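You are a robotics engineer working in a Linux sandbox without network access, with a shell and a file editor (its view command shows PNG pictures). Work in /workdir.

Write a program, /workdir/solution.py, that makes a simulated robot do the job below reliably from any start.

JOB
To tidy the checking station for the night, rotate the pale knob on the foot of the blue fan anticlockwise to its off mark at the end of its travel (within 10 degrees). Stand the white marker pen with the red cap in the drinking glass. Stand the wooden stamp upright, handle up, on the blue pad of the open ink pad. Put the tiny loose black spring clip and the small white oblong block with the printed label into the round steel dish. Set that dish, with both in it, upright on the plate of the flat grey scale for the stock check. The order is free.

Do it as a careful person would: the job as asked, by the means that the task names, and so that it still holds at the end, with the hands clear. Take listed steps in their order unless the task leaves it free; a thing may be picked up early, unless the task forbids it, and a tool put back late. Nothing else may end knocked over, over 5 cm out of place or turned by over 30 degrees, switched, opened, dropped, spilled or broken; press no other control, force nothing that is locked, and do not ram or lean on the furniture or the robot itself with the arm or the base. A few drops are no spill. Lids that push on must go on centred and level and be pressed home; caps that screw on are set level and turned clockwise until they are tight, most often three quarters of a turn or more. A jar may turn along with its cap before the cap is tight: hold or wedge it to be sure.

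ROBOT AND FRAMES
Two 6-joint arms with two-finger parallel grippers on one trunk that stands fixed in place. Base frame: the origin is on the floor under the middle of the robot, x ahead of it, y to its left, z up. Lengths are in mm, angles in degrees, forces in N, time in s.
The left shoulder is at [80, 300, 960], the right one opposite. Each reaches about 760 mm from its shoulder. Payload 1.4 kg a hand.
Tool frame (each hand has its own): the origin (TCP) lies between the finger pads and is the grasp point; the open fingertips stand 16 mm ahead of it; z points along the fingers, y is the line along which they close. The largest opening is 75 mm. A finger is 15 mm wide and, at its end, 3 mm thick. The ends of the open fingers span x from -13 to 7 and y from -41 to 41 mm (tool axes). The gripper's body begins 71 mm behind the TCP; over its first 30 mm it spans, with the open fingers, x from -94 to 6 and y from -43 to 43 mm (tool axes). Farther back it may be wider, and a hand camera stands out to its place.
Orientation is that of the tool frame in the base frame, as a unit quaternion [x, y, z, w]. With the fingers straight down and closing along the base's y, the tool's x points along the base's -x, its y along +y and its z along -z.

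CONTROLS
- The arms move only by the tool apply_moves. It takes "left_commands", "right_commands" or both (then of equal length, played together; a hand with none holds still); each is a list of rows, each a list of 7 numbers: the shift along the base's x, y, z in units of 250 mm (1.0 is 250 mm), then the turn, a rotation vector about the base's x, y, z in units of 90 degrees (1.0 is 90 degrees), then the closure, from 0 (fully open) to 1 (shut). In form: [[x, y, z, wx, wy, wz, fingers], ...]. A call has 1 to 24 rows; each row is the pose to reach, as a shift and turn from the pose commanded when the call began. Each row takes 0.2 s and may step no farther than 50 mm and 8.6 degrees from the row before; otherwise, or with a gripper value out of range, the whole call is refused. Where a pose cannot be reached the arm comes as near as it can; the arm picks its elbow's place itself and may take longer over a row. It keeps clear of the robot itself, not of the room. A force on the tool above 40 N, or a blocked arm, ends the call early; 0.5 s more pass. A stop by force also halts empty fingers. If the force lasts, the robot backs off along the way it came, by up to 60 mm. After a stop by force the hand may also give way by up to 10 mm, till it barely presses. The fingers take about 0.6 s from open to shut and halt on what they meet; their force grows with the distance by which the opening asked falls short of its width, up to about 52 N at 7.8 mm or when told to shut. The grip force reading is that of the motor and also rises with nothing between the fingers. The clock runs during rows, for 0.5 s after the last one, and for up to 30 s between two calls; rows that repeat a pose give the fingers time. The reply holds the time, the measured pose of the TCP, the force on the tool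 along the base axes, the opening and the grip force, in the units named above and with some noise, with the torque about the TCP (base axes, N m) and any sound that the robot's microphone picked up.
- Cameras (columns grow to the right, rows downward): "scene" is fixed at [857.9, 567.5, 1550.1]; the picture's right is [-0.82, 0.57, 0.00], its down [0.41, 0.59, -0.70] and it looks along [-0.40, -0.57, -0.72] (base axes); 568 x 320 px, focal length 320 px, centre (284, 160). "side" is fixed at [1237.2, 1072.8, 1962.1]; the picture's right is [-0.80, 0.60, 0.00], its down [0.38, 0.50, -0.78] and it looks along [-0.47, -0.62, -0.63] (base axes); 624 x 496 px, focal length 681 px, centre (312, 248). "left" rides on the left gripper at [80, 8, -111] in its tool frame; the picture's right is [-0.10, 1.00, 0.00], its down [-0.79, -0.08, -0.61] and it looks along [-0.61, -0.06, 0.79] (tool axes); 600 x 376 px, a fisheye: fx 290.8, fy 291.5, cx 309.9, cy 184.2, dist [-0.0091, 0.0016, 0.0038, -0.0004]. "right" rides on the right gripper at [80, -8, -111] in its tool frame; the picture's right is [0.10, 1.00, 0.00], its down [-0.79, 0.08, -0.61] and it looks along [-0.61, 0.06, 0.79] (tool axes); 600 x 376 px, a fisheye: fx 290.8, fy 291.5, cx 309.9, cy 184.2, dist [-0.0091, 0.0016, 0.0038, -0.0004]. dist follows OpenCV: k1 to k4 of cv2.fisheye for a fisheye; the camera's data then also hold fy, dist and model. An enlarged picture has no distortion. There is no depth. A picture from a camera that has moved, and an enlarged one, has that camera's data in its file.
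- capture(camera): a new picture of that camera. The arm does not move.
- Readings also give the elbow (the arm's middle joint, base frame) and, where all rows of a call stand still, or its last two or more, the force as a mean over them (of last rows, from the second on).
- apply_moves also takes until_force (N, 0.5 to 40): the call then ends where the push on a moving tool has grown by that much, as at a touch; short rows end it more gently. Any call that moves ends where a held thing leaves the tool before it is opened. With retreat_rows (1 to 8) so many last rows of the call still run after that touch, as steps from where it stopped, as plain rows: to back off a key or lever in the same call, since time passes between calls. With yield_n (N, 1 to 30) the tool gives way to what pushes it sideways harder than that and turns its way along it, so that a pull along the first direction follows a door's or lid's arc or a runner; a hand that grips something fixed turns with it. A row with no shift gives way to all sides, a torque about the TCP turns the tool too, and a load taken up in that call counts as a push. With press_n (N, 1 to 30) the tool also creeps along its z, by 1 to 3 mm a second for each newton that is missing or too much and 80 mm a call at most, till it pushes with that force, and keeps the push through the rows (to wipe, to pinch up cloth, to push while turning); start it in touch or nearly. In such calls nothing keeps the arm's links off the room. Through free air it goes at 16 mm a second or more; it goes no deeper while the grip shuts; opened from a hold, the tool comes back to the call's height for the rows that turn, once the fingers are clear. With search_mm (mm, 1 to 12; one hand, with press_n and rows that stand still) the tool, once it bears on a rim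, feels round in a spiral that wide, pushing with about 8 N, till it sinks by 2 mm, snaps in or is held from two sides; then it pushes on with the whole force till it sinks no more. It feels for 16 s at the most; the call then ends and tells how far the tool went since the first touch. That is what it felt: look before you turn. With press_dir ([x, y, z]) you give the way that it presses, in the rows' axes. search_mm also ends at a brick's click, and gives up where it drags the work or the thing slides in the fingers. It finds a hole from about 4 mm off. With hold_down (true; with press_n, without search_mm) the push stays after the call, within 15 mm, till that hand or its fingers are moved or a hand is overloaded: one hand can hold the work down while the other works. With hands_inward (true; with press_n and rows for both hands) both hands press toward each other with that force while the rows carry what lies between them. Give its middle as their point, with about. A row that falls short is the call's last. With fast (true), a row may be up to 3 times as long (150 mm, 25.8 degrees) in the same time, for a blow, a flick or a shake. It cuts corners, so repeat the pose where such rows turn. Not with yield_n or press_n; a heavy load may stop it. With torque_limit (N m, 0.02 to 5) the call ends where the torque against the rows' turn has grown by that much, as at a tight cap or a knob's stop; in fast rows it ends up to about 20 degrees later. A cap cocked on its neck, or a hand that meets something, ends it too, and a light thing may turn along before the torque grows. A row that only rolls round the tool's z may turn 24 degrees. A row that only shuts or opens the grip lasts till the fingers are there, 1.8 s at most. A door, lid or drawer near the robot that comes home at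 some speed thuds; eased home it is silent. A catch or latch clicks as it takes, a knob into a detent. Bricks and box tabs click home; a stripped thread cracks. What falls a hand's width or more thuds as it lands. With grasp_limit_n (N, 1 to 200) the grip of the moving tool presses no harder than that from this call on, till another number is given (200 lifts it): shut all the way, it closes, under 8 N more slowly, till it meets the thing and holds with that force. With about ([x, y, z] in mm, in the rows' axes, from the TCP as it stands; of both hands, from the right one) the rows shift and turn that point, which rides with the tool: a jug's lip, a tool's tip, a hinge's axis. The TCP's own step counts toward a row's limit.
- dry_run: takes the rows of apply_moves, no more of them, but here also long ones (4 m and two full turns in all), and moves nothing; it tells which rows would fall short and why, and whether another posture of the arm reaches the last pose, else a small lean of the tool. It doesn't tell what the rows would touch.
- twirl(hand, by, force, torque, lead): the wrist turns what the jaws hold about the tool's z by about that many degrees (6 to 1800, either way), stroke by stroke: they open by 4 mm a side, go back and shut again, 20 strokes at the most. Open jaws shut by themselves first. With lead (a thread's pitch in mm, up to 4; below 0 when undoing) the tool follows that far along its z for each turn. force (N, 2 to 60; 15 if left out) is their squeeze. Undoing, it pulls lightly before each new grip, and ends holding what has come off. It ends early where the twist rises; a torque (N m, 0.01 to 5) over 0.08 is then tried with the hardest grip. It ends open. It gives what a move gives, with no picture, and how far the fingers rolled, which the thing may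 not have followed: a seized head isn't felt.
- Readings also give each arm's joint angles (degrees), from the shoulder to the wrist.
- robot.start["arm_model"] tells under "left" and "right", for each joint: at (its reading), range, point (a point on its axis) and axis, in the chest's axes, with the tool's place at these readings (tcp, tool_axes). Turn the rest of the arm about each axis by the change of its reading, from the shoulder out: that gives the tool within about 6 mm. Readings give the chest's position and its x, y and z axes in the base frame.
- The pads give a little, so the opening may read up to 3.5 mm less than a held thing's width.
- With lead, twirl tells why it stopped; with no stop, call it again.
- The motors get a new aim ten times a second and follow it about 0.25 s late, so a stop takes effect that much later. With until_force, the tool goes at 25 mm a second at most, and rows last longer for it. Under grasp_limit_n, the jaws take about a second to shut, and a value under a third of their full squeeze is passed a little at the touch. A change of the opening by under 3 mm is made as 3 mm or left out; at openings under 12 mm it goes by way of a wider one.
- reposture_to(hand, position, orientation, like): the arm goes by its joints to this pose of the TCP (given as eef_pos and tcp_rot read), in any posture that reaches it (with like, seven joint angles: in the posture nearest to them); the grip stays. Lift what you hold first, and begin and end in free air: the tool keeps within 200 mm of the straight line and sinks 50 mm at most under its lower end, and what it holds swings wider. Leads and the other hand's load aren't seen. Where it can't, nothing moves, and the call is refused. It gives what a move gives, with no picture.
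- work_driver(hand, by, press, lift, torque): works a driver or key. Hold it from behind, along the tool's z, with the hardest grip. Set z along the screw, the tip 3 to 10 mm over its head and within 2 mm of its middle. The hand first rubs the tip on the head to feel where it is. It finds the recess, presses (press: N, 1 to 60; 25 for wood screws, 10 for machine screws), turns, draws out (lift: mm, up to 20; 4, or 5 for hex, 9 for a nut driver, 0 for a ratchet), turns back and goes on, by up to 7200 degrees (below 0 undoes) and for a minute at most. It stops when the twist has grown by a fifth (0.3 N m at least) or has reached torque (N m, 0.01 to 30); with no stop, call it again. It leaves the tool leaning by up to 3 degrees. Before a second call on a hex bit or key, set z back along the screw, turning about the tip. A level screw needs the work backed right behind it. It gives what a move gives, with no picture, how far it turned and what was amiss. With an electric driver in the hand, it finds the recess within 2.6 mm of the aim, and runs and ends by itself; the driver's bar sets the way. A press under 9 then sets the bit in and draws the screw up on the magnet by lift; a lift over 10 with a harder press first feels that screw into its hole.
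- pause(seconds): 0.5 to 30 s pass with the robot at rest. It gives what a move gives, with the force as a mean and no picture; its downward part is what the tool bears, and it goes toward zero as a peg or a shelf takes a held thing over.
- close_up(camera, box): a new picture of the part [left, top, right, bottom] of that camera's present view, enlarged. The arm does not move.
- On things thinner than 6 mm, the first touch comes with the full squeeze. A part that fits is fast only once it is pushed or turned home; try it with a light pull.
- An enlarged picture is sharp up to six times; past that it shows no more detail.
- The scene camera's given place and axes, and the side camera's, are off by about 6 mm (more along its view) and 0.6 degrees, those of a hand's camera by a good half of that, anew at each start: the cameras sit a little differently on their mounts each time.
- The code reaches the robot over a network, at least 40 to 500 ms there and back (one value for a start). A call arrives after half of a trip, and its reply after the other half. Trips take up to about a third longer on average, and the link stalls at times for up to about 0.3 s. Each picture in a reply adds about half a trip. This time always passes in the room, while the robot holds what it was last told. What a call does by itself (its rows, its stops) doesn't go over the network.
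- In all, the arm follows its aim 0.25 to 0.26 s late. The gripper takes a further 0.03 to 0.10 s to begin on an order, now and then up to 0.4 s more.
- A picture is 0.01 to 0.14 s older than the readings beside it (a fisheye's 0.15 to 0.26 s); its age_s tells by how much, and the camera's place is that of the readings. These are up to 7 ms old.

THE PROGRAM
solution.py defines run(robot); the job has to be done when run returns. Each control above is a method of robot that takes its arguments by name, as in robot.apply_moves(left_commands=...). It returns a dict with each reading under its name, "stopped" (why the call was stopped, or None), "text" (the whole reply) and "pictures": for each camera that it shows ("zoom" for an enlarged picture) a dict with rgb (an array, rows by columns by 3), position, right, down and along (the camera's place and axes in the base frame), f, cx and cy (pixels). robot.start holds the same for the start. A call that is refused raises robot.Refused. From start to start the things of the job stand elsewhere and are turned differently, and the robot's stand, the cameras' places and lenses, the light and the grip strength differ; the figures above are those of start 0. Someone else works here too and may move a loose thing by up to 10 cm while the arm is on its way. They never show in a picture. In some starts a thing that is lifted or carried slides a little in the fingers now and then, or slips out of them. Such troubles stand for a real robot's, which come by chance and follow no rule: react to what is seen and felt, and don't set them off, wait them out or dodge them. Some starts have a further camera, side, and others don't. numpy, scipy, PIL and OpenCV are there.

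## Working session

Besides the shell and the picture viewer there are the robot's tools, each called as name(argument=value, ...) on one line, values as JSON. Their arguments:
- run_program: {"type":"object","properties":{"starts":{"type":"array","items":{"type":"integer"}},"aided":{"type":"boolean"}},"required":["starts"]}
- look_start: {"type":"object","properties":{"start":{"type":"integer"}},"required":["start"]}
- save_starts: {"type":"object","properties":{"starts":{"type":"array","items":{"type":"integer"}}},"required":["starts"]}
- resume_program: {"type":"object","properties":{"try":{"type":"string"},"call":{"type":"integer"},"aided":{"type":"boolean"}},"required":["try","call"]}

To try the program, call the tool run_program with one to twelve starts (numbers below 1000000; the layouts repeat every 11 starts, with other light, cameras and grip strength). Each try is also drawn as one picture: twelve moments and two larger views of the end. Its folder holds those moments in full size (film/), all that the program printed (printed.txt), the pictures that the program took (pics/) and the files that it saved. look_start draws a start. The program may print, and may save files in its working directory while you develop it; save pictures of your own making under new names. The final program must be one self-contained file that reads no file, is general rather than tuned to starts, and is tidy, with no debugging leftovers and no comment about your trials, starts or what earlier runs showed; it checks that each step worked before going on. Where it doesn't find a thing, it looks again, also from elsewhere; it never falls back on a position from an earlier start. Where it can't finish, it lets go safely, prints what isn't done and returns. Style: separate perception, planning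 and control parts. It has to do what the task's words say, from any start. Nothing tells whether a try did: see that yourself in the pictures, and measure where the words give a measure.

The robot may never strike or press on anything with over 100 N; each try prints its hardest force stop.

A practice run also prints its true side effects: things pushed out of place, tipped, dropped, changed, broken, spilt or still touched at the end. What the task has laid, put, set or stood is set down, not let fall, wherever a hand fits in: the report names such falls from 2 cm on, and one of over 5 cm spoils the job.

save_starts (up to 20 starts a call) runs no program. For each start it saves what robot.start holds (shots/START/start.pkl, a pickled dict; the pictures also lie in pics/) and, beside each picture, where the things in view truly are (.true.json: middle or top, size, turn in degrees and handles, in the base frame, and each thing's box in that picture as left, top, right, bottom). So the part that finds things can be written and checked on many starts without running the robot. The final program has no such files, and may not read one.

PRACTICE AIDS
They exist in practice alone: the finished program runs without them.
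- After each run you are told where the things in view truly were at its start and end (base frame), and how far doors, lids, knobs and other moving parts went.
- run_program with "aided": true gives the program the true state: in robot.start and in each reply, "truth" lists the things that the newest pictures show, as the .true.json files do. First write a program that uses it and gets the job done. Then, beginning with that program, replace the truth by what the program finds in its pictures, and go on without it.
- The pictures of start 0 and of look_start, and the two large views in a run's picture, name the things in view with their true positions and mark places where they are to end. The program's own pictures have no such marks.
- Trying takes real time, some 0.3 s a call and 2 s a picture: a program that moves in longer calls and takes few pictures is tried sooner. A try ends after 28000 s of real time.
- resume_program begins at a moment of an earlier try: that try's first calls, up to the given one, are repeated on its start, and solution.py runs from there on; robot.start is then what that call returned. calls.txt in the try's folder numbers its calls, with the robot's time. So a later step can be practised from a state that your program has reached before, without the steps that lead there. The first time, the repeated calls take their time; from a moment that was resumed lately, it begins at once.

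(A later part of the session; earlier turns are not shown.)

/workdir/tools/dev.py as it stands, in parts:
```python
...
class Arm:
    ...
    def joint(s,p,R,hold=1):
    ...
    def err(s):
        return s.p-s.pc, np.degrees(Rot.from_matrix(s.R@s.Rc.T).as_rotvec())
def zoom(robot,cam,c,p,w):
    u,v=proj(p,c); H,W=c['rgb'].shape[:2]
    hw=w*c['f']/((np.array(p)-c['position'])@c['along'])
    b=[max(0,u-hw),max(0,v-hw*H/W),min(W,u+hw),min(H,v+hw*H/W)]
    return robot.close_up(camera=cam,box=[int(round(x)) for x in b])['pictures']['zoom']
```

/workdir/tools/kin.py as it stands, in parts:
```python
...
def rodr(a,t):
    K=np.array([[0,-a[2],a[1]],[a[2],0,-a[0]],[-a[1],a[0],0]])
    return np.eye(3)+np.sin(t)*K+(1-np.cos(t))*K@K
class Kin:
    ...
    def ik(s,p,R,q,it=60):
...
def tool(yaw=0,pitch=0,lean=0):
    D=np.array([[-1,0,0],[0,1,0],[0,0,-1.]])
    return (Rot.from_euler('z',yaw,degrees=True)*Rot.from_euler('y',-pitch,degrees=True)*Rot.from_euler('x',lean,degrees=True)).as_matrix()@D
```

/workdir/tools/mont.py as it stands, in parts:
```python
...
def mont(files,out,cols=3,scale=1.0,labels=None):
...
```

View /workdir/v/a.png

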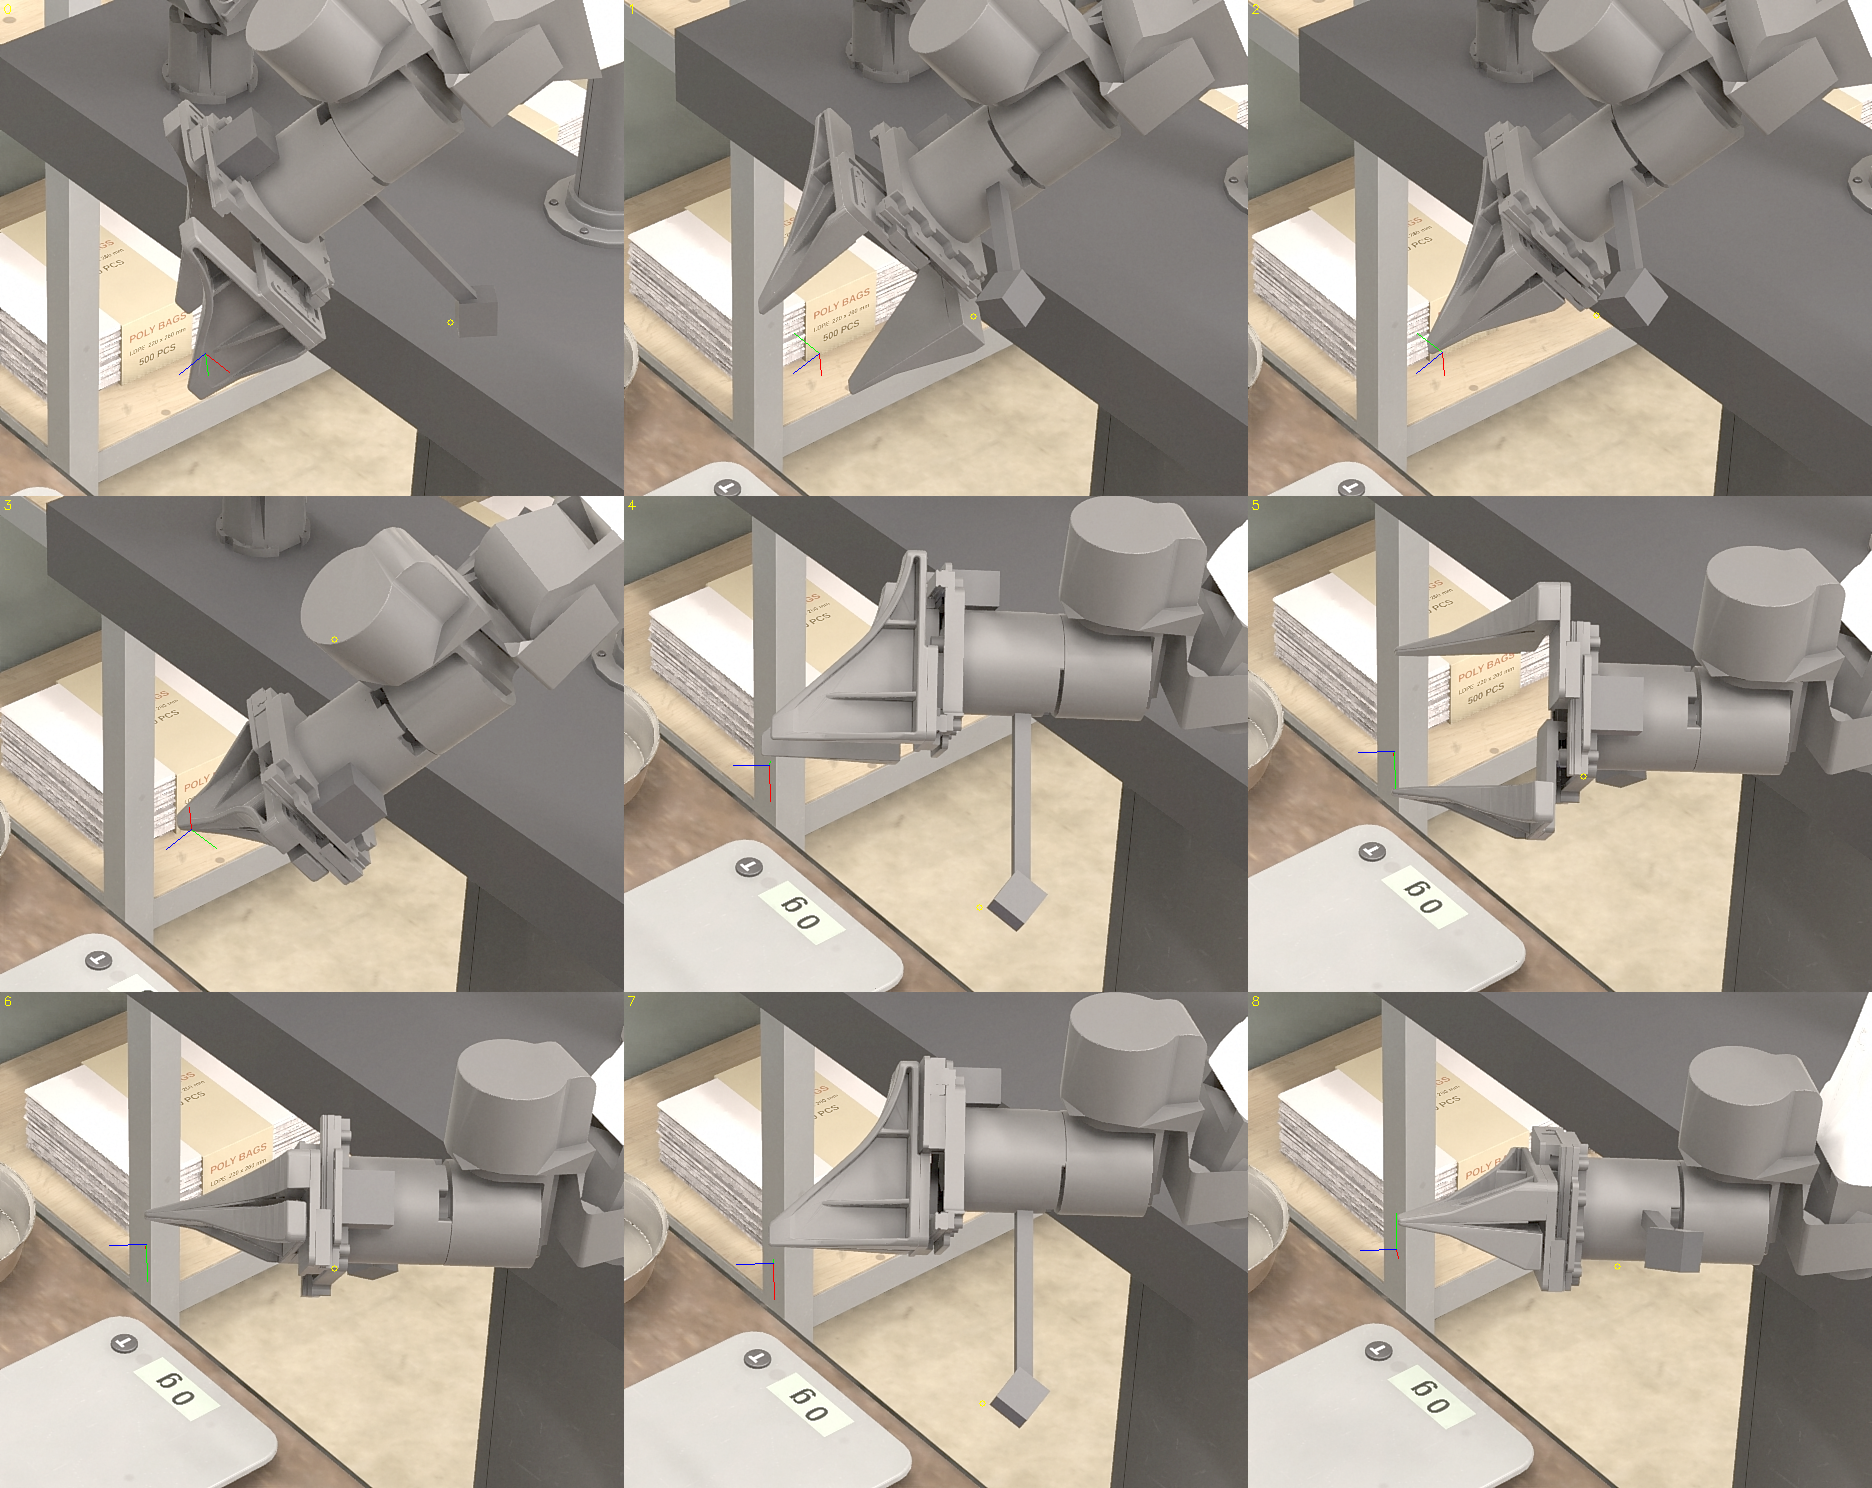

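```bash
cd /workdir; cat > solution.py <<'E'
import sys; sys.path.insert(0,'/workdir/tools')
from dev import *
def run(robot):
    s=robot.start; c=s['pictures']['scene']
    A={'left':Arm(robot,'left'),'right':Arm(robot,'right')}
    T={t['name']+(' top' if 'top' in t else ''):t for t in s['truth']}
    log=dict(hand=[],fixed=[],start=s)
    A['left'].joint([200,600,1000],tool(60,20)); A['right'].joint([250,-450,1000],tool(-35,20))
    sc=np.array(T['check scale']['centre'])
    for cam in ('scene','side'):
        if cam not in s['pictures']: continue
        c=s['pictures'][cam]
        for p in ([0,-200],[180,-150],[0,50],[200,100],[0,300],[200,350]):
            try: log['fixed'].append((cam,zoom(robot,cam,c,[sc[0]+p[0],sc[1]+p[1],760],230)))
            except Exception as e: print(e)
        for p,w in (([298,-134,200],380),([258,-77,40],110)):
            try: log['fixed'].append((cam,zoom(robot,cam,c,sc+p,w)))
            except Exception as e: print(e)
    rng=np.random.default_rng(1)
    for h,sg in (('left',1),('right',-1)):
        a=A[h]; n=0
        a.joint([400,sg*250,980],tool(0,20))
        while n<26:
            p=np.array([rng.uniform(330,sc[0]+(150 if sg>0 else 60)),rng.uniform(-20,420) if sg>0 else rng.uniform(-330,50),rng.uniform(900,1020)])
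            if sg>0 and p[0]>sc[0]+60 and p[1]<150: continue
            az=np.degrees(np.arctan2(p[1]-sg*300,p[0]-60))
            R=tool(az+rng.uniform(-25,25),rng.uniform(-5,45))@rodr([0,0,1],rng.uniform(-1.3,1.3))
            q,e=a.k.ik(p,R,a.qc)
            if e>1 or (p+R@[88,0,-119])[2]<900: continue
            a.joint(p,R,hold=2); n+=1
            pic=robot.capture(camera=h)['pictures'][h]
            log['hand'].append(dict(h=h,p=a.p,R=a.R,q=a.q,pc=a.pc,Rc=a.Rc,pic=pic,f=a.f,w=a.w))
            print(h,a.p,*a.err(),a.f)
        a.joint([250,sg*450,1000],tool(sg*35,20))
    pickle.dump(log,open('log.pkl','wb'))
E
```

```text
(no output)
```

run_program(starts=[0,11,1], aided=true)

```text
start 0: the program ran to its end; ended at 182 s after 126 calls; force stops 0; side effects: none; picture: runs/004_start0/film.png
truly, at the start (base frame, mm): desk fan speed dial middle [743.0, -77.0, 807.0], turned to 80.0 degrees (shut 0.0, open 120.0); marker pen middle [411.0, 337.0, 769.0], turned -64.0 degrees; tumbler middle [580.0, 290.0, 806.0], turned -95.0 degrees; rubber stamp middle [568.0, 406.0, 799.0], turned -4.0 degrees; ink pad top [464.0, 180.0, 774.0], turned -90.0 degrees; spare clip middle [652.0, 50.0, 767.0], turned -90.0 degrees; steel parts dish middle [439.0, -225.0, 781.0], turned -134.0 degrees; LED driver middle [600.0, -180.0, 771.0], turned -90.0 degrees; check scale pan top [503.0, 0.0, 778.0], turned -90.0 degrees; ink pad middle [500.0, 180.0, 768.0], turned -90.0 degrees; check scale tare button middle [399.0, -55.0, 779.0], slid to -0.0 (shut 0.0, open 2.0); check scale middle [485.0, 0.0, 769.0], turned -90.0 degrees; spring clip middle [683.0, 523.0, 783.0], turned to -0.0 degrees (shut 0.0, open 145.0); count key middle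 [726.0, 55.0, 818.0], slid to -0.0 (shut 0.0, open 7.0); downlight housing middle [665.0, 600.0, 780.0], turned -77.0 degrees; desk fan middle [783.0, -134.0, 959.0], turned -145.0 degrees
truly, at the end (base frame, mm): desk fan speed dial middle [743.0, -77.0, 807.0], turned to 80.0 degrees (shut 0.0, open 120.0); marker pen middle [411.0, 337.0, 769.0], turned -64.0 degrees; tumbler middle [580.0, 290.0, 806.0], turned -95.0 degrees; rubber stamp middle [568.0, 406.0, 799.0], turned -4.0 degrees; ink pad top [464.0, 180.0, 774.0], turned -90.0 degrees; spare clip middle [652.0, 50.0, 767.0], turned -90.0 degrees; steel parts dish middle [439.0, -225.0, 781.0], turned -134.0 degrees; LED driver middle [600.0, -180.0, 771.0], turned -90.0 degrees; check scale pan top [503.0, 0.0, 778.0], turned -90.0 degrees; ink pad middle [500.0, 180.0, 768.0], turned -90.0 degrees
truly, parts that move: desk fan speed dial turns from 0 (shut) to 120 (open) degrees: 80 at the start, 80 to 80 on the way, 80 at the end; check scale tare button slides from 0 (shut) to 2 (open) mm: -0 at the start, -0 to -0 on the way, -0 at the end; spring clip turns from 0 (shut) to 145 (open) degrees: -0 at the start, -0 to -0 on the way, -0 at the end; count key slides from 0 (shut) to 7 (open) mm: -0 at the start, -0 to -0 on the way, -0 at the end; desk fan vanes turns from 0 (shut) to 180 (open) degrees: 25205.8 at the start, 25205.8 to 469879 on the way, 469879 at the end; clear key slides from 0 (shut) to 7 (open) mm: -0 at the start, -0 to -0 on the way, -0 at the end; spring clip turns from 0 (shut) to 145 (open) degrees: -0 at the start, -0 to -0 on the way, -0 at the end; spring clip turns from 0 (shut) to 145 (open) degrees: -0 at the start, -0 to -0 on the way, -0 at the end
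3  3.3] [ 0.3 -0.5  0. ] [-5.3  1.8 -1.1]
left [426.7 117.4 967.1] [ 0.9 -0.3 -2.1] [-0.2  0.7  0.3] [ 4.  -1.8  0.5]
left [ 561.1  242.  1014.7] [-0.5 -0.7  4.6] [ 0.2 -0.7 -0.2] [-5.2 -0.5 -1.5]
left [480.6  76.  911.7] [ 1.6  2.4 -4.2] [0.1 0.8 0.5] [ 4.9 -1.6  1.1]
left [565.5 210.3 926.1] [ 1.1 -1.   8.2] [-0.2 -0.6 -0.6] [ 4.1 -0.7  2.6]
left [387.7 153.2 925.1] [ 0.4  0.5 -2.7] [-0.2  0.6  0.4] [ 2.5 -2.2  1.7]
left [517.8 287.5 964.9] [-2.9  2.3  2.3] [ 0.3 -0.3  0.5] [-6.4  0.6 -1.6]
right [372.4  44.3 993.1] [-0.8 -1.2  2.1] [ 0.5  0.2 -0.2] [-3.4 -3.9 -2.2]
right [ 412.2 -140.5  900.5] [ 0.2 -1.9 -1.5] [-0.2  0.2 -0.3] [ 2.6  2.3 -0.1]
right [ 544.2 -231.6 1002.7] [-0.6 -1.2  0.8] [-0.7 -0.5  0.2] [-5.1 -0.1 -2.5]
right [410.2 -39.4 909.3] [2.2 1.5 6.1] [ 1.1 -0.7 -0.2] [-0.6 -1.2  1.7]
right [ 357.4 -245.   968.4] [-0.   0.4  1. ] [-0.1  0.4  0.5] [2.7 0.5 1.5]
right [512.2 -52.5 975. ] [-3.  -0.8  2.8] [ 0.6 -0.  -0. ] [-1.6 -2.7 -1.6]
right [349.7  35.9 961.9] [ 3.5  0.  -2.9] [-0.3 -0.3  0. ] [4.3 3.1 0.6]
right [ 340.3 -257.9  981.9] [3.  1.1 0.9] [ 0.  -0.1  0.5] [1.9 0.6 0.2]
right [ 364.7 -138.   921.8] [ 1.5 -1.9  4.5] [ 0.3 -0.4 -0.3] [-0.7 -0.3  2.2]
right [ 340.  -263.6  922.7] [ 0.1 -0.  -0.3] [-0.4  0.4  0.2] [3.5 0.4 0.7]
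right [534.7 -30.2 982.3] [-0.4 -2.9  1.7] [-0.   0.1 -0.4] [-4.4 -2.  -1.8]
right [ 358.5 -190.9  908.5] [ 3.1  2.2 -2.7] [0.2 0.1 0.6] [ 1.3  1.4 -0.1]
right [ 392.2 -294.   988.7] [ 0.2 -1.1 -0.2] [-0.3  0.  -0.2] [4.  1.4 2.3]
right [422.8 -71.8 921.2] [ 0.5 -2.2  2.4] [ 0.1 -0.4  0.3] [-3.1 -3.1 -1. ]
right [ 378.  -172.   954.8] [ 1.5  0.4 -0.8] [-0.4 -0.1 -0.1] [2.  2.6 2.1]
right [ 504.4 -309.   911.3] [-3.2 -2.5  0.1] [-0.5  0.2  0. ] [-2.4  0.6  0.9]
right [ 362.6 -182.5  940.3] [ 4.2  0.5 -0.4] [ 0.4 -0.2 -0.2] [3.2 2.4 0.9]
right [527.6 -94.2 916.4] [-1.7 -0.7  2.4] [0.3 0.1 0.3] [-6.  -4.3 -1.4]
right [465.4 -96.2 899.5] [-0.4 -0.4 -4.4] [-0.7  0.3  0.6] [5.  1.5 0.2]
right [473.4 -66.8 923.2] [-0.7 -0.1  3.6] [ 0.6 -0.2  0.1] [-6.3 -3.8 -2.6]
right [ 390.2 -120.5  964.3] [ 0.6  0.4 -2.6] [-0.1  0.4 -0.2] [3.7 1.3 2.2]
right [ 462.1 -236.2  945.4] [-1.3 -1.2 -2.5] [-0.5  0.4 -0.4] [ 3.  -0.6  1.5]
right [ 346.  -309.8  926.6] [2.  0.4 1.2] [ 0.5  0.3 -0.3] [ 2.4 -0.3  1.1]
right [ 406.6 -307.9  977.8] [-2.1 -0.1  1. ] [-0.5 -0.4  0.4] [-4.  0. -3.]
right [ 388.1 -111.4  993.8] [-0.3 -0.4 -2.8] [-0.   0.8  0.3] [4.1 2.1 1.2]
right [ 372.7 -238.5  955.9] [ 0.4 -1.  -3.4] [-0.4  0.4 -0.4] [3.3 1.3 0.6]

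start 11: the program ran to its end; ended at 170 s after 126 calls; force stops 0; side effects: none; picture: runs/004_start11/film.png
truly, at the start (base frame, mm): desk fan speed dial middle [743.0, -77.0, 807.0], turned to 80.0 degrees (shut 0.0, open 120.0); marker pen middle [411.0, 337.0, 769.0], turned -64.0 degrees; tumbler middle [580.0, 290.0, 806.0], turned -95.0 degrees; rubber stamp middle [568.0, 406.0, 799.0], turned -4.0 degrees; ink pad top [464.0, 180.0, 774.0], turned -90.0 degrees; spare clip middle [652.0, 50.0, 767.0], turned -90.0 degrees; steel parts dish middle [439.0, -225.0, 781.0], turned -134.0 degrees; LED driver middle [600.0, -180.0, 771.0], turned -90.0 degrees; check scale pan top [503.0, 0.0, 778.0], turned -90.0 degrees; ink pad middle [500.0, 180.0, 768.0], turned -90.0 degrees; check scale tare button middle [399.0, -55.0, 779.0], slid to -0.0 (shut 0.0, open 2.0); check scale middle [485.0, 0.0, 769.0], turned -90.0 degrees; spring clip middle [683.0, 523.0, 783.0], turned to -0.0 degrees (shut 0.0, open 145.0); count key middle [726.0, 55.0, 818.0], slid to -0.0 (shut 0.0, open 7.0); downlight housing middle [665.0, 600.0, 780.0], turned -77.0 degrees; desk fan middle [783.0, -134.0, 959.0], turned -145.0 degrees
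truly, at the end (base frame, mm): desk fan speed dial middle [743.0, -77.0, 807.0], turned to 80.0 degrees (shut 0.0, open 120.0); marker pen middle [411.0, 337.0, 769.0], turned -64.0 degrees; tumbler middle [580.0, 290.0, 806.0], turned -95.0 degrees; rubber stamp middle [568.0, 406.0, 799.0], turned -4.0 degrees; ink pad top [464.0, 180.0, 774.0], turned -90.0 degrees; spare clip middle [652.0, 50.0, 767.0], turned -90.0 degrees; steel parts dish middle [439.0, -225.0, 781.0], turned -134.0 degrees; LED driver middle [600.0, -180.0, 771.0], turned -90.0 degrees; check scale pan top [503.0, 0.0, 778.0], turned -90.0 degrees; ink pad middle [500.0, 180.0, 768.0], turned -90.0 degrees
truly, parts that move: desk fan speed dial turns from 0 (shut) to 120 (open) degrees: 80 at the start, 80 to 80 on the way, 80 at the end; check scale tare button slides from 0 (shut) to 2 (open) mm: -0 at the start, -0 to -0 on the way, -0 at the end; spring clip turns from 0 (shut) to 145 (open) degrees: -0 at the start, -0 to -0 on the way, -0 at the end; count key slides from 0 (shut) to 7 (open) mm: -0 at the start, -0 to -0 on the way, -0 at the end; desk fan vanes turns from 0 (shut) to 180 (open) degrees: 25635.6 at the start, 25635.6 to 440218 on the way, 440218 at the end; clear key slides from 0 (shut) to 7 (open) mm: -0 at the start, -0 to -0 on the way, -0 at the end; spring clip turns from 0 (shut) to 145 (open) degrees: -0 at the start, -0 to -0 on the way, -0 at the end; spring clip turns from 0 (shut) to 145 (open) degrees: -0 at the start, -0 to -0 on the way, -0 at the end
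.7  2.3  1.9] [ 0.3 -0.2  0.1] [-4.4  0.7 -0.7]
left [426.4 118.4 965.4] [ 0.6  0.7 -3.8] [-0.   0.7  0.3] [ 2.8 -1.6  1.8]
left [ 560.4  242.8 1012.4] [-1.2  0.1  2.3] [ 0.4 -0.4 -0.5] [-6.3 -0.3 -3.6]
left [479.6  75.4 911.5] [ 0.6  1.8 -4.4] [0.3 0.6 0.3] [ 3.6 -1.3  0.9]
left [566.1 210.2 924.3] [ 1.7 -1.1  6.4] [-0.2 -1.  -0.4] [ 3.3 -1.2  2.1]
left [387.7 152.4 924.9] [ 0.4 -0.3 -2.9] [0.1 0.6 0.2] [ 3.5 -1.7 -0.5]
left [519.6 285.9 965.2] [-1.1  0.7  2.6] [ 0.3 -0.2  0.5] [-0.3 -0.8 -0.1]
right [370.8  45.4 993. ] [-2.4 -0.1  2. ] [ 0.5  0.2 -0.2] [-4.2 -4.4 -2.5]
right [ 412.1 -138.2  900.4] [ 0.1  0.4 -1.6] [-0.2  0.5 -0.5] [3.5 2.  0.9]
right [ 543.4 -231.7 1005.1] [-1.4 -1.3  3.2] [-0.6 -0.3 -0.1] [-5.7 -0.1 -2.6]
right [410.6 -36.7 909.9] [2.6 4.2 6.7] [ 0.9 -0.8 -0.2] [-0.3 -0.2  1.2]
right [ 357.9 -244.5  968.2] [0.5 0.9 0.8] [-0.4  0.3  0.4] [2.  0.9 2. ]
right [513.2 -52.1 974.1] [-2.  -0.4  1.9] [ 0.8 -0.3  0.1] [-4.4 -3.  -1.6]
right [347.8  34.9 961. ] [ 1.6 -1.  -3.8] [-0.7 -0.4  0.1] [1.8 2.1 0. ]
right [ 339.1 -257.5  981. ] [1.8 1.5 0. ] [0.2 0.1 0.5] [1.8 0.8 0.2]
right [ 363.2 -136.6  920.6] [ 0.  -0.5  3.3] [ 0.4 -0.1 -0.4] [-1.  -0.9  0.8]
right [ 340.5 -264.9  922.6] [ 0.6 -1.3 -0.4] [-0.6  0.5  0.3] [-0.4  1.3  0. ]
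right [533.2 -30.3 981.7] [-1.9 -3.   1.1] [-0.2  0.  -0.7] [-4.5 -2.5 -1.1]
right [ 357.6 -189.5  911.1] [ 2.2  3.6 -0.1] [0.3 0.1 0.5] [4.  2.2 1.6]
right [ 392.7 -293.8  988.6] [ 0.7 -0.9 -0.3] [-0.4  0.3 -0.1] [2.6 0.4 2.5]
right [421.  -70.4 922.7] [-1.3 -0.8  3.9] [ 0.3 -0.4  0.2] [-5.2 -3.9 -1.3]
right [ 377.2 -171.2  955.1] [ 0.7  1.2 -0.5] [-0.5  0.  -0.1] [2.2 2.5 1. ]
right [ 506.9 -307.2  914.9] [-0.7 -0.7  3.7] [-0.6 -0.6  0. ] [-1.2 -0.9  1.5]
right [ 360.5 -181.8  940. ] [ 2.1  1.2 -0.7] [ 0.4 -0.2 -0.2] [ 2.2  0.7 -0.1]
right [530.  -93.9 917.6] [ 0.7 -0.4  3.6] [ 0.5 -0.4  0.3] [-6.6 -3.5 -1.5]
right [464.9 -95.7 899.7] [-0.9  0.1 -4.2] [-0.9  0.5  0.3] [0.2 0.2 0.5]
right [473.7 -67.4 923.3] [-0.4 -0.7  3.7] [ 0.7 -0.4  0.2] [-1.  -2.1 -0.1]
right [ 390.8 -121.1  965.3] [ 1.2 -0.2 -1.6] [-0.4  0.6 -0.6] [4.1 1.8 1.1]
right [ 463.2 -236.7  945.5] [-0.2 -1.7 -2.4] [-0.4  0.8 -0.5] [2.1 0.6 0.6]
right [ 344.6 -310.2  925.6] [ 0.6 -0.   0.2] [ 0.5  0.4 -0.4] [3.1 0.2 0.4]
right [ 407.3 -308.1  979.2] [-1.4 -0.3  2.4] [-0.3 -0.2  0.5] [-4.1  0.1 -1.6]
right [ 389.2 -111.4  994.4] [ 0.8 -0.4 -2.2] [-0.   0.7 -0. ] [5.8 1.8 2. ]
right [ 373.  -237.7  959.3] [ 0.7 -0.2  0. ] [-0.3  0.3 -0.2] [3.3 0.8 1.7]

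start 1: the program ran to its end; ended at 174 s after 126 calls; force stops 0; side effects: none; picture: runs/004_start1/film.png
truly, at the start (base frame, mm): desk fan speed dial middle [743.0, -127.0, 807.0], turned to 80.0 degrees (shut 0.0, open 120.0); marker pen middle [410.0, 225.0, 769.0], turned -171.0 degrees; tumbler middle [702.0, 205.0, 806.0], turned -127.0 degrees; rubber stamp middle [528.0, 242.0, 799.0], turned -83.0 degrees; ink pad top [481.0, 113.0, 774.0], turned -88.0 degrees; spare clip middle [652.0, 0.0, 767.0], turned -90.0 degrees; steel parts dish middle [428.0, -282.0, 781.0], turned 170.0 degrees; LED driver middle [572.0, -198.0, 771.0], turned 103.0 degrees; check scale pan top [503.0, -50.0, 778.0], turned -90.0 degrees; check scale tare button middle [399.0, -105.0, 779.0], slid to -0.0 (shut 0.0, open 2.0); ink pad middle [517.0, 114.0, 768.0], turned -88.0 degrees; check scale middle [485.0, -50.0, 769.0], turned -90.0 degrees; spring clip middle [683.0, 473.0, 783.0], turned to -0.0 degrees (shut 0.0, open 145.0); downlight housing middle [665.0, 550.0, 780.0], turned -77.0 degrees; housing's polybag middle [682.0, 538.0, 775.0]; desk fan middle [783.0, -184.0, 959.0], turned -145.0 degrees
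truly, at the end (base frame, mm): desk fan speed dial middle [743.0, -127.0, 807.0], turned to 80.0 degrees (shut 0.0, open 120.0); marker pen middle [410.0, 225.0, 769.0], turned -171.0 degrees; tumbler middle [702.0, 205.0, 806.0], turned -127.0 degrees; rubber stamp middle [528.0, 242.0, 799.0], turned -83.0 degrees; ink pad top [481.0, 113.0, 774.0], turned -88.0 degrees; spare clip middle [652.0, 0.0, 767.0], turned -90.0 degrees; steel parts dish middle [428.0, -282.0, 781.0], turned 170.0 degrees; LED driver middle [572.0, -198.0, 771.0], turned 103.0 degrees; check scale pan top [503.0, -50.0, 778.0], turned -90.0 degrees; check scale tare button middle [399.0, -105.0, 779.0], slid to -0.0 (shut 0.0, open 2.0)
truly, parts that move: desk fan speed dial turns from 0 (shut) to 120 (open) degrees: 80 at the start, 80 to 80 on the way, 80 at the end; check scale tare button slides from 0 (shut) to 2 (open) mm: -0 at the start, -0 to -0 on the way, -0 at the end; spring clip turns from 0 (shut) to 145 (open) degrees: -0 at the start, -0 to -0 on the way, -0 at the end; desk fan vanes turns from 0 (shut) to 180 (open) degrees: 26115.8 at the start, 26115.8 to 450122 on the way, 450122 at the end; clear key slides from 0 (shut) to 7 (open) mm: -0 at the start, -0 to -0 on the way, -0 at the end; count key slides from 0 (shut) to 7 (open) mm: -0 at the start, -0 to -0 on the way, -0 at the end; spring clip turns from 0 (shut) to 145 (open) degrees: -0 at the start, -0 to -0 on the way, -0 at the end; spring clip turns from 0 (shut) to 145 (open) degrees: -0 at the start, -0 to -0 on the way, -0 at the end
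   1.8] [ 0.3 -0.6  0. ] [-8.6  2.8 -3.5]
left [426.6 114.8 965.8] [ 0.8 -2.9 -3.4] [0.2 0.7 0.2] [ 3.7 -2.3  1.1]
left [ 561.8  243.8 1014.6] [0.2 1.1 4.5] [ 0.5 -0.5 -0.6] [ 2.  -1.   1.1]
left [477.4  75.2 910.9] [-1.6  1.6 -5. ] [0.2 0.9 0.6] [ 4.8 -2.4 -0.1]
left [566.9 208.6 922.5] [ 2.5 -2.7  4.6] [-0.1 -0.7 -0.5] [-8.2  1.3 -2.7]
left [389.5 152.7 923.9] [ 2.2  0.  -3.9] [0.3 0.7 0.3] [ 4.6 -2.1  0.8]
left [521.  285.1 966.3] [ 0.3 -0.1  3.7] [ 0.3 -0.7  0.4] [-6.3  0.5 -2.6]
right [371.6  44.9 991.3] [-1.6 -0.6  0.3] [0.4 0.  0.1] [-0.4 -1.6  0.4]
right [ 412.  -140.3  899.7] [-0.  -1.7 -2.3] [-0.3  0.6 -0.4] [3.7 2.1 0.4]
right [ 543.8 -230.8 1004.9] [-1.  -0.4  3. ] [-0.5 -0.7  0.1] [-5.4 -0.7 -2. ]
right [409.5 -39.7 907.5] [1.5 1.2 4.3] [ 0.9 -0.4 -0.3] [-1.4 -1.6  0.6]
right [ 357.2 -245.9  967.6] [-0.2 -0.5  0.2] [-0.   0.3  0.3] [3.  0.3 1.4]
right [512.6 -51.9 973.7] [-2.6 -0.2  1.5] [ 0.8 -0.2  0.1] [-6.  -3.7 -2. ]
right [348.7  34.8 961.4] [ 2.5 -1.1 -3.4] [-0.5 -0.   0.2] [4.2 3.8 1.4]
right [ 340.  -256.9  980.4] [ 2.7  2.1 -0.6] [0.3 0.2 0.5] [4.2 0.3 0.3]
right [ 363.7 -136.6  921.6] [ 0.5 -0.5  4.3] [ 0.2 -0.4 -0.4] [ 0.6 -0.6  1.7]
right [ 340.  -262.5  922.6] [ 0.1  1.1 -0.4] [-0.3  0.7  0.4] [3.4 0.2 0.8]
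right [534.9 -30.1 986.8] [-0.2 -2.8  6.2] [ 0.1 -0.1 -0.5] [-2. -2.  0.]
right [ 354.7 -190.9  908.8] [-0.7  2.2 -2.4] [-0.1  0.3  0.5] [-1.9  0.  -1. ]
right [ 390.3 -290.8  990.5] [-1.7  2.1  1.6] [ 0.   0.3 -0.2] [2.3 0.9 0.7]
right [422.3 -72.8 920.7] [-0.  -3.2  1.9] [ 0.5 -0.6  0.2] [-6.4 -3.8 -2.1]
right [ 375.2 -173.   953. ] [-1.3 -0.6 -2.6] [-0.6  0.4 -0.4] [2.9 3.1 0.4]
right [ 505.1 -307.7  912.3] [-2.5 -1.2  1.1] [-0.5  0.1  0.3] [-3.5  1.3 -0.5]
right [ 360.4 -181.6  940.1] [ 2.   1.4 -0.6] [ 0.5  0.2 -0.2] [3.2 1.7 1.2]
right [528.5 -94.3 917.2] [-0.8 -0.8  3.2] [ 0.4 -0.7  0.2] [-7.3 -4.7 -3. ]
right [466.1 -96.8 900.3] [ 0.3 -1.  -3.6] [-0.8  0.6  0.4] [ 3.6  1.2 -0.3]
right [492.9 -59.2 923.2] [18.8  7.5  3.6] [ 2.7 -4.9  0.1] [-10.3  -5.3  -4.3]
right [ 389.6 -121.   964. ] [ 0.  -0.1 -2.9] [-0.4  0.5 -0.3] [3.9 2.1 1.6]
right [ 462.8 -235.2  946.9] [-0.6 -0.2 -1. ] [-0.3  0.3 -0.2] [ 2.9 -0.2  1.1]
right [ 343.7 -309.8  926.1] [-0.3  0.4  0.7] [ 0.5  0.4 -0.3] [3.2 0.9 0.6]
right [ 408.6 -307.4  979.3] [-0.1  0.4  2.5] [-0.3 -0.5  0.3] [-4.5 -0.1 -1.6]
right [ 388.8 -110.4  992.9] [ 0.4  0.6 -3.7] [-0.2  1.   0.3] [4.6 1.7 0.4]
right [ 373.5 -235.9  957.5] [ 1.2  1.6 -1.8] [-0.2  0.4 -0.1] [ 4.1 -0.3  0.1]
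```

```bash
cd /workdir; cat > tools/cam.py <<'E'
import numpy as np, cv2
from scipy.spatial.transform import Rotation as Rot
class Cam:
    def __init__(s,pic):
        s.rgb=pic['rgb']; s.pos=np.array(pic['position'],float)
        s.R=Rot.from_matrix(np.array([pic['right'],pic['down'],pic['along']]).T).as_matrix()
        s.f=np.array([pic['f'],pic.get('fy',pic['f'])]); s.c=np.array([pic['cx'],pic['cy']]); s.dist=np.array(pic['dist']) if pic.get('model')=='fisheye' else None
        s.off=0.5
    def project(s,P):
        X=(np.asarray(P,float)-s.pos)@s.R
        if s.dist is None:
            z=np.where(X[...,2:]>1,X[...,2:],1e-3); return X[...,:2]/z*s.f+s.c-s.off
        r=np.linalg.norm(X[...,:2],axis=-1,keepdims=True)+1e-9; t=np.arctan2(r,X[...,2:]); k=s.dist; t2=t*t
        return X[...,:2]/r*t*(1+t2*(k[0]+t2*(k[1]+t2*(k[2]+t2*k[3]))))*s.f+s.c-s.off
    def local(s,uv):
        x=(np.asarray(uv,float)+s.off-s.c)/s.f
        if s.dist is None: d=np.concatenate([x,np.ones_like(x[...,:1])],-1); return d/np.linalg.norm(d,axis=-1,keepdims=True)
        r=np.linalg.norm(x,axis=-1,keepdims=True)+1e-12; t=r.copy(); k=s.dist
        for _ in range(6):
            t2=t*t; t=r/(1+t2*(k[0]+t2*(k[1]+t2*(k[2]+t2*k[3]))))
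        return np.concatenate([x/r*np.sin(t),np.cos(t)],-1)
    def hit(s,uv,z):
        d=s.local(uv)@s.R.T; return s.pos+d*((z-s.pos[2])/d[...,2:])
    def ortho(s,x0,x1,y0,y1,z,res=1.,img=None):
        X,Y=np.meshgrid(np.arange(x0,x1,res),np.arange(y0,y1,res),indexing='ij')
        uv=s.project(np.stack([X,Y,np.full_like(X,z)],-1)).astype(np.float32)
        return cv2.remap(s.rgb if img is None else img,uv[...,0],uv[...,1],cv2.INTER_LINEAR)
E
cat > /tmp/t.py <<'E'
import sys; sys.path.insert(0,'tools')
from dev import *; from mont import mont; from cam import *
log=pickle.load(open('runs/004_start0/log.pkl','rb'))
ims=[]
for i in (0,3,30,33):
    c=Cam(log['hand'][i]['pic']); ims.append(c.ortho(300,900,-350,550,760)[...,::-1])
for i in (2,11):
    c=Cam(log['fixed'][i][1]); ims.append(c.ortho(300,900,-350,550,760)[...,::-1])
mont(ims,'v/a.png',2,1)
E
python3 /tmp/t.py
```

```text
(no output)
```

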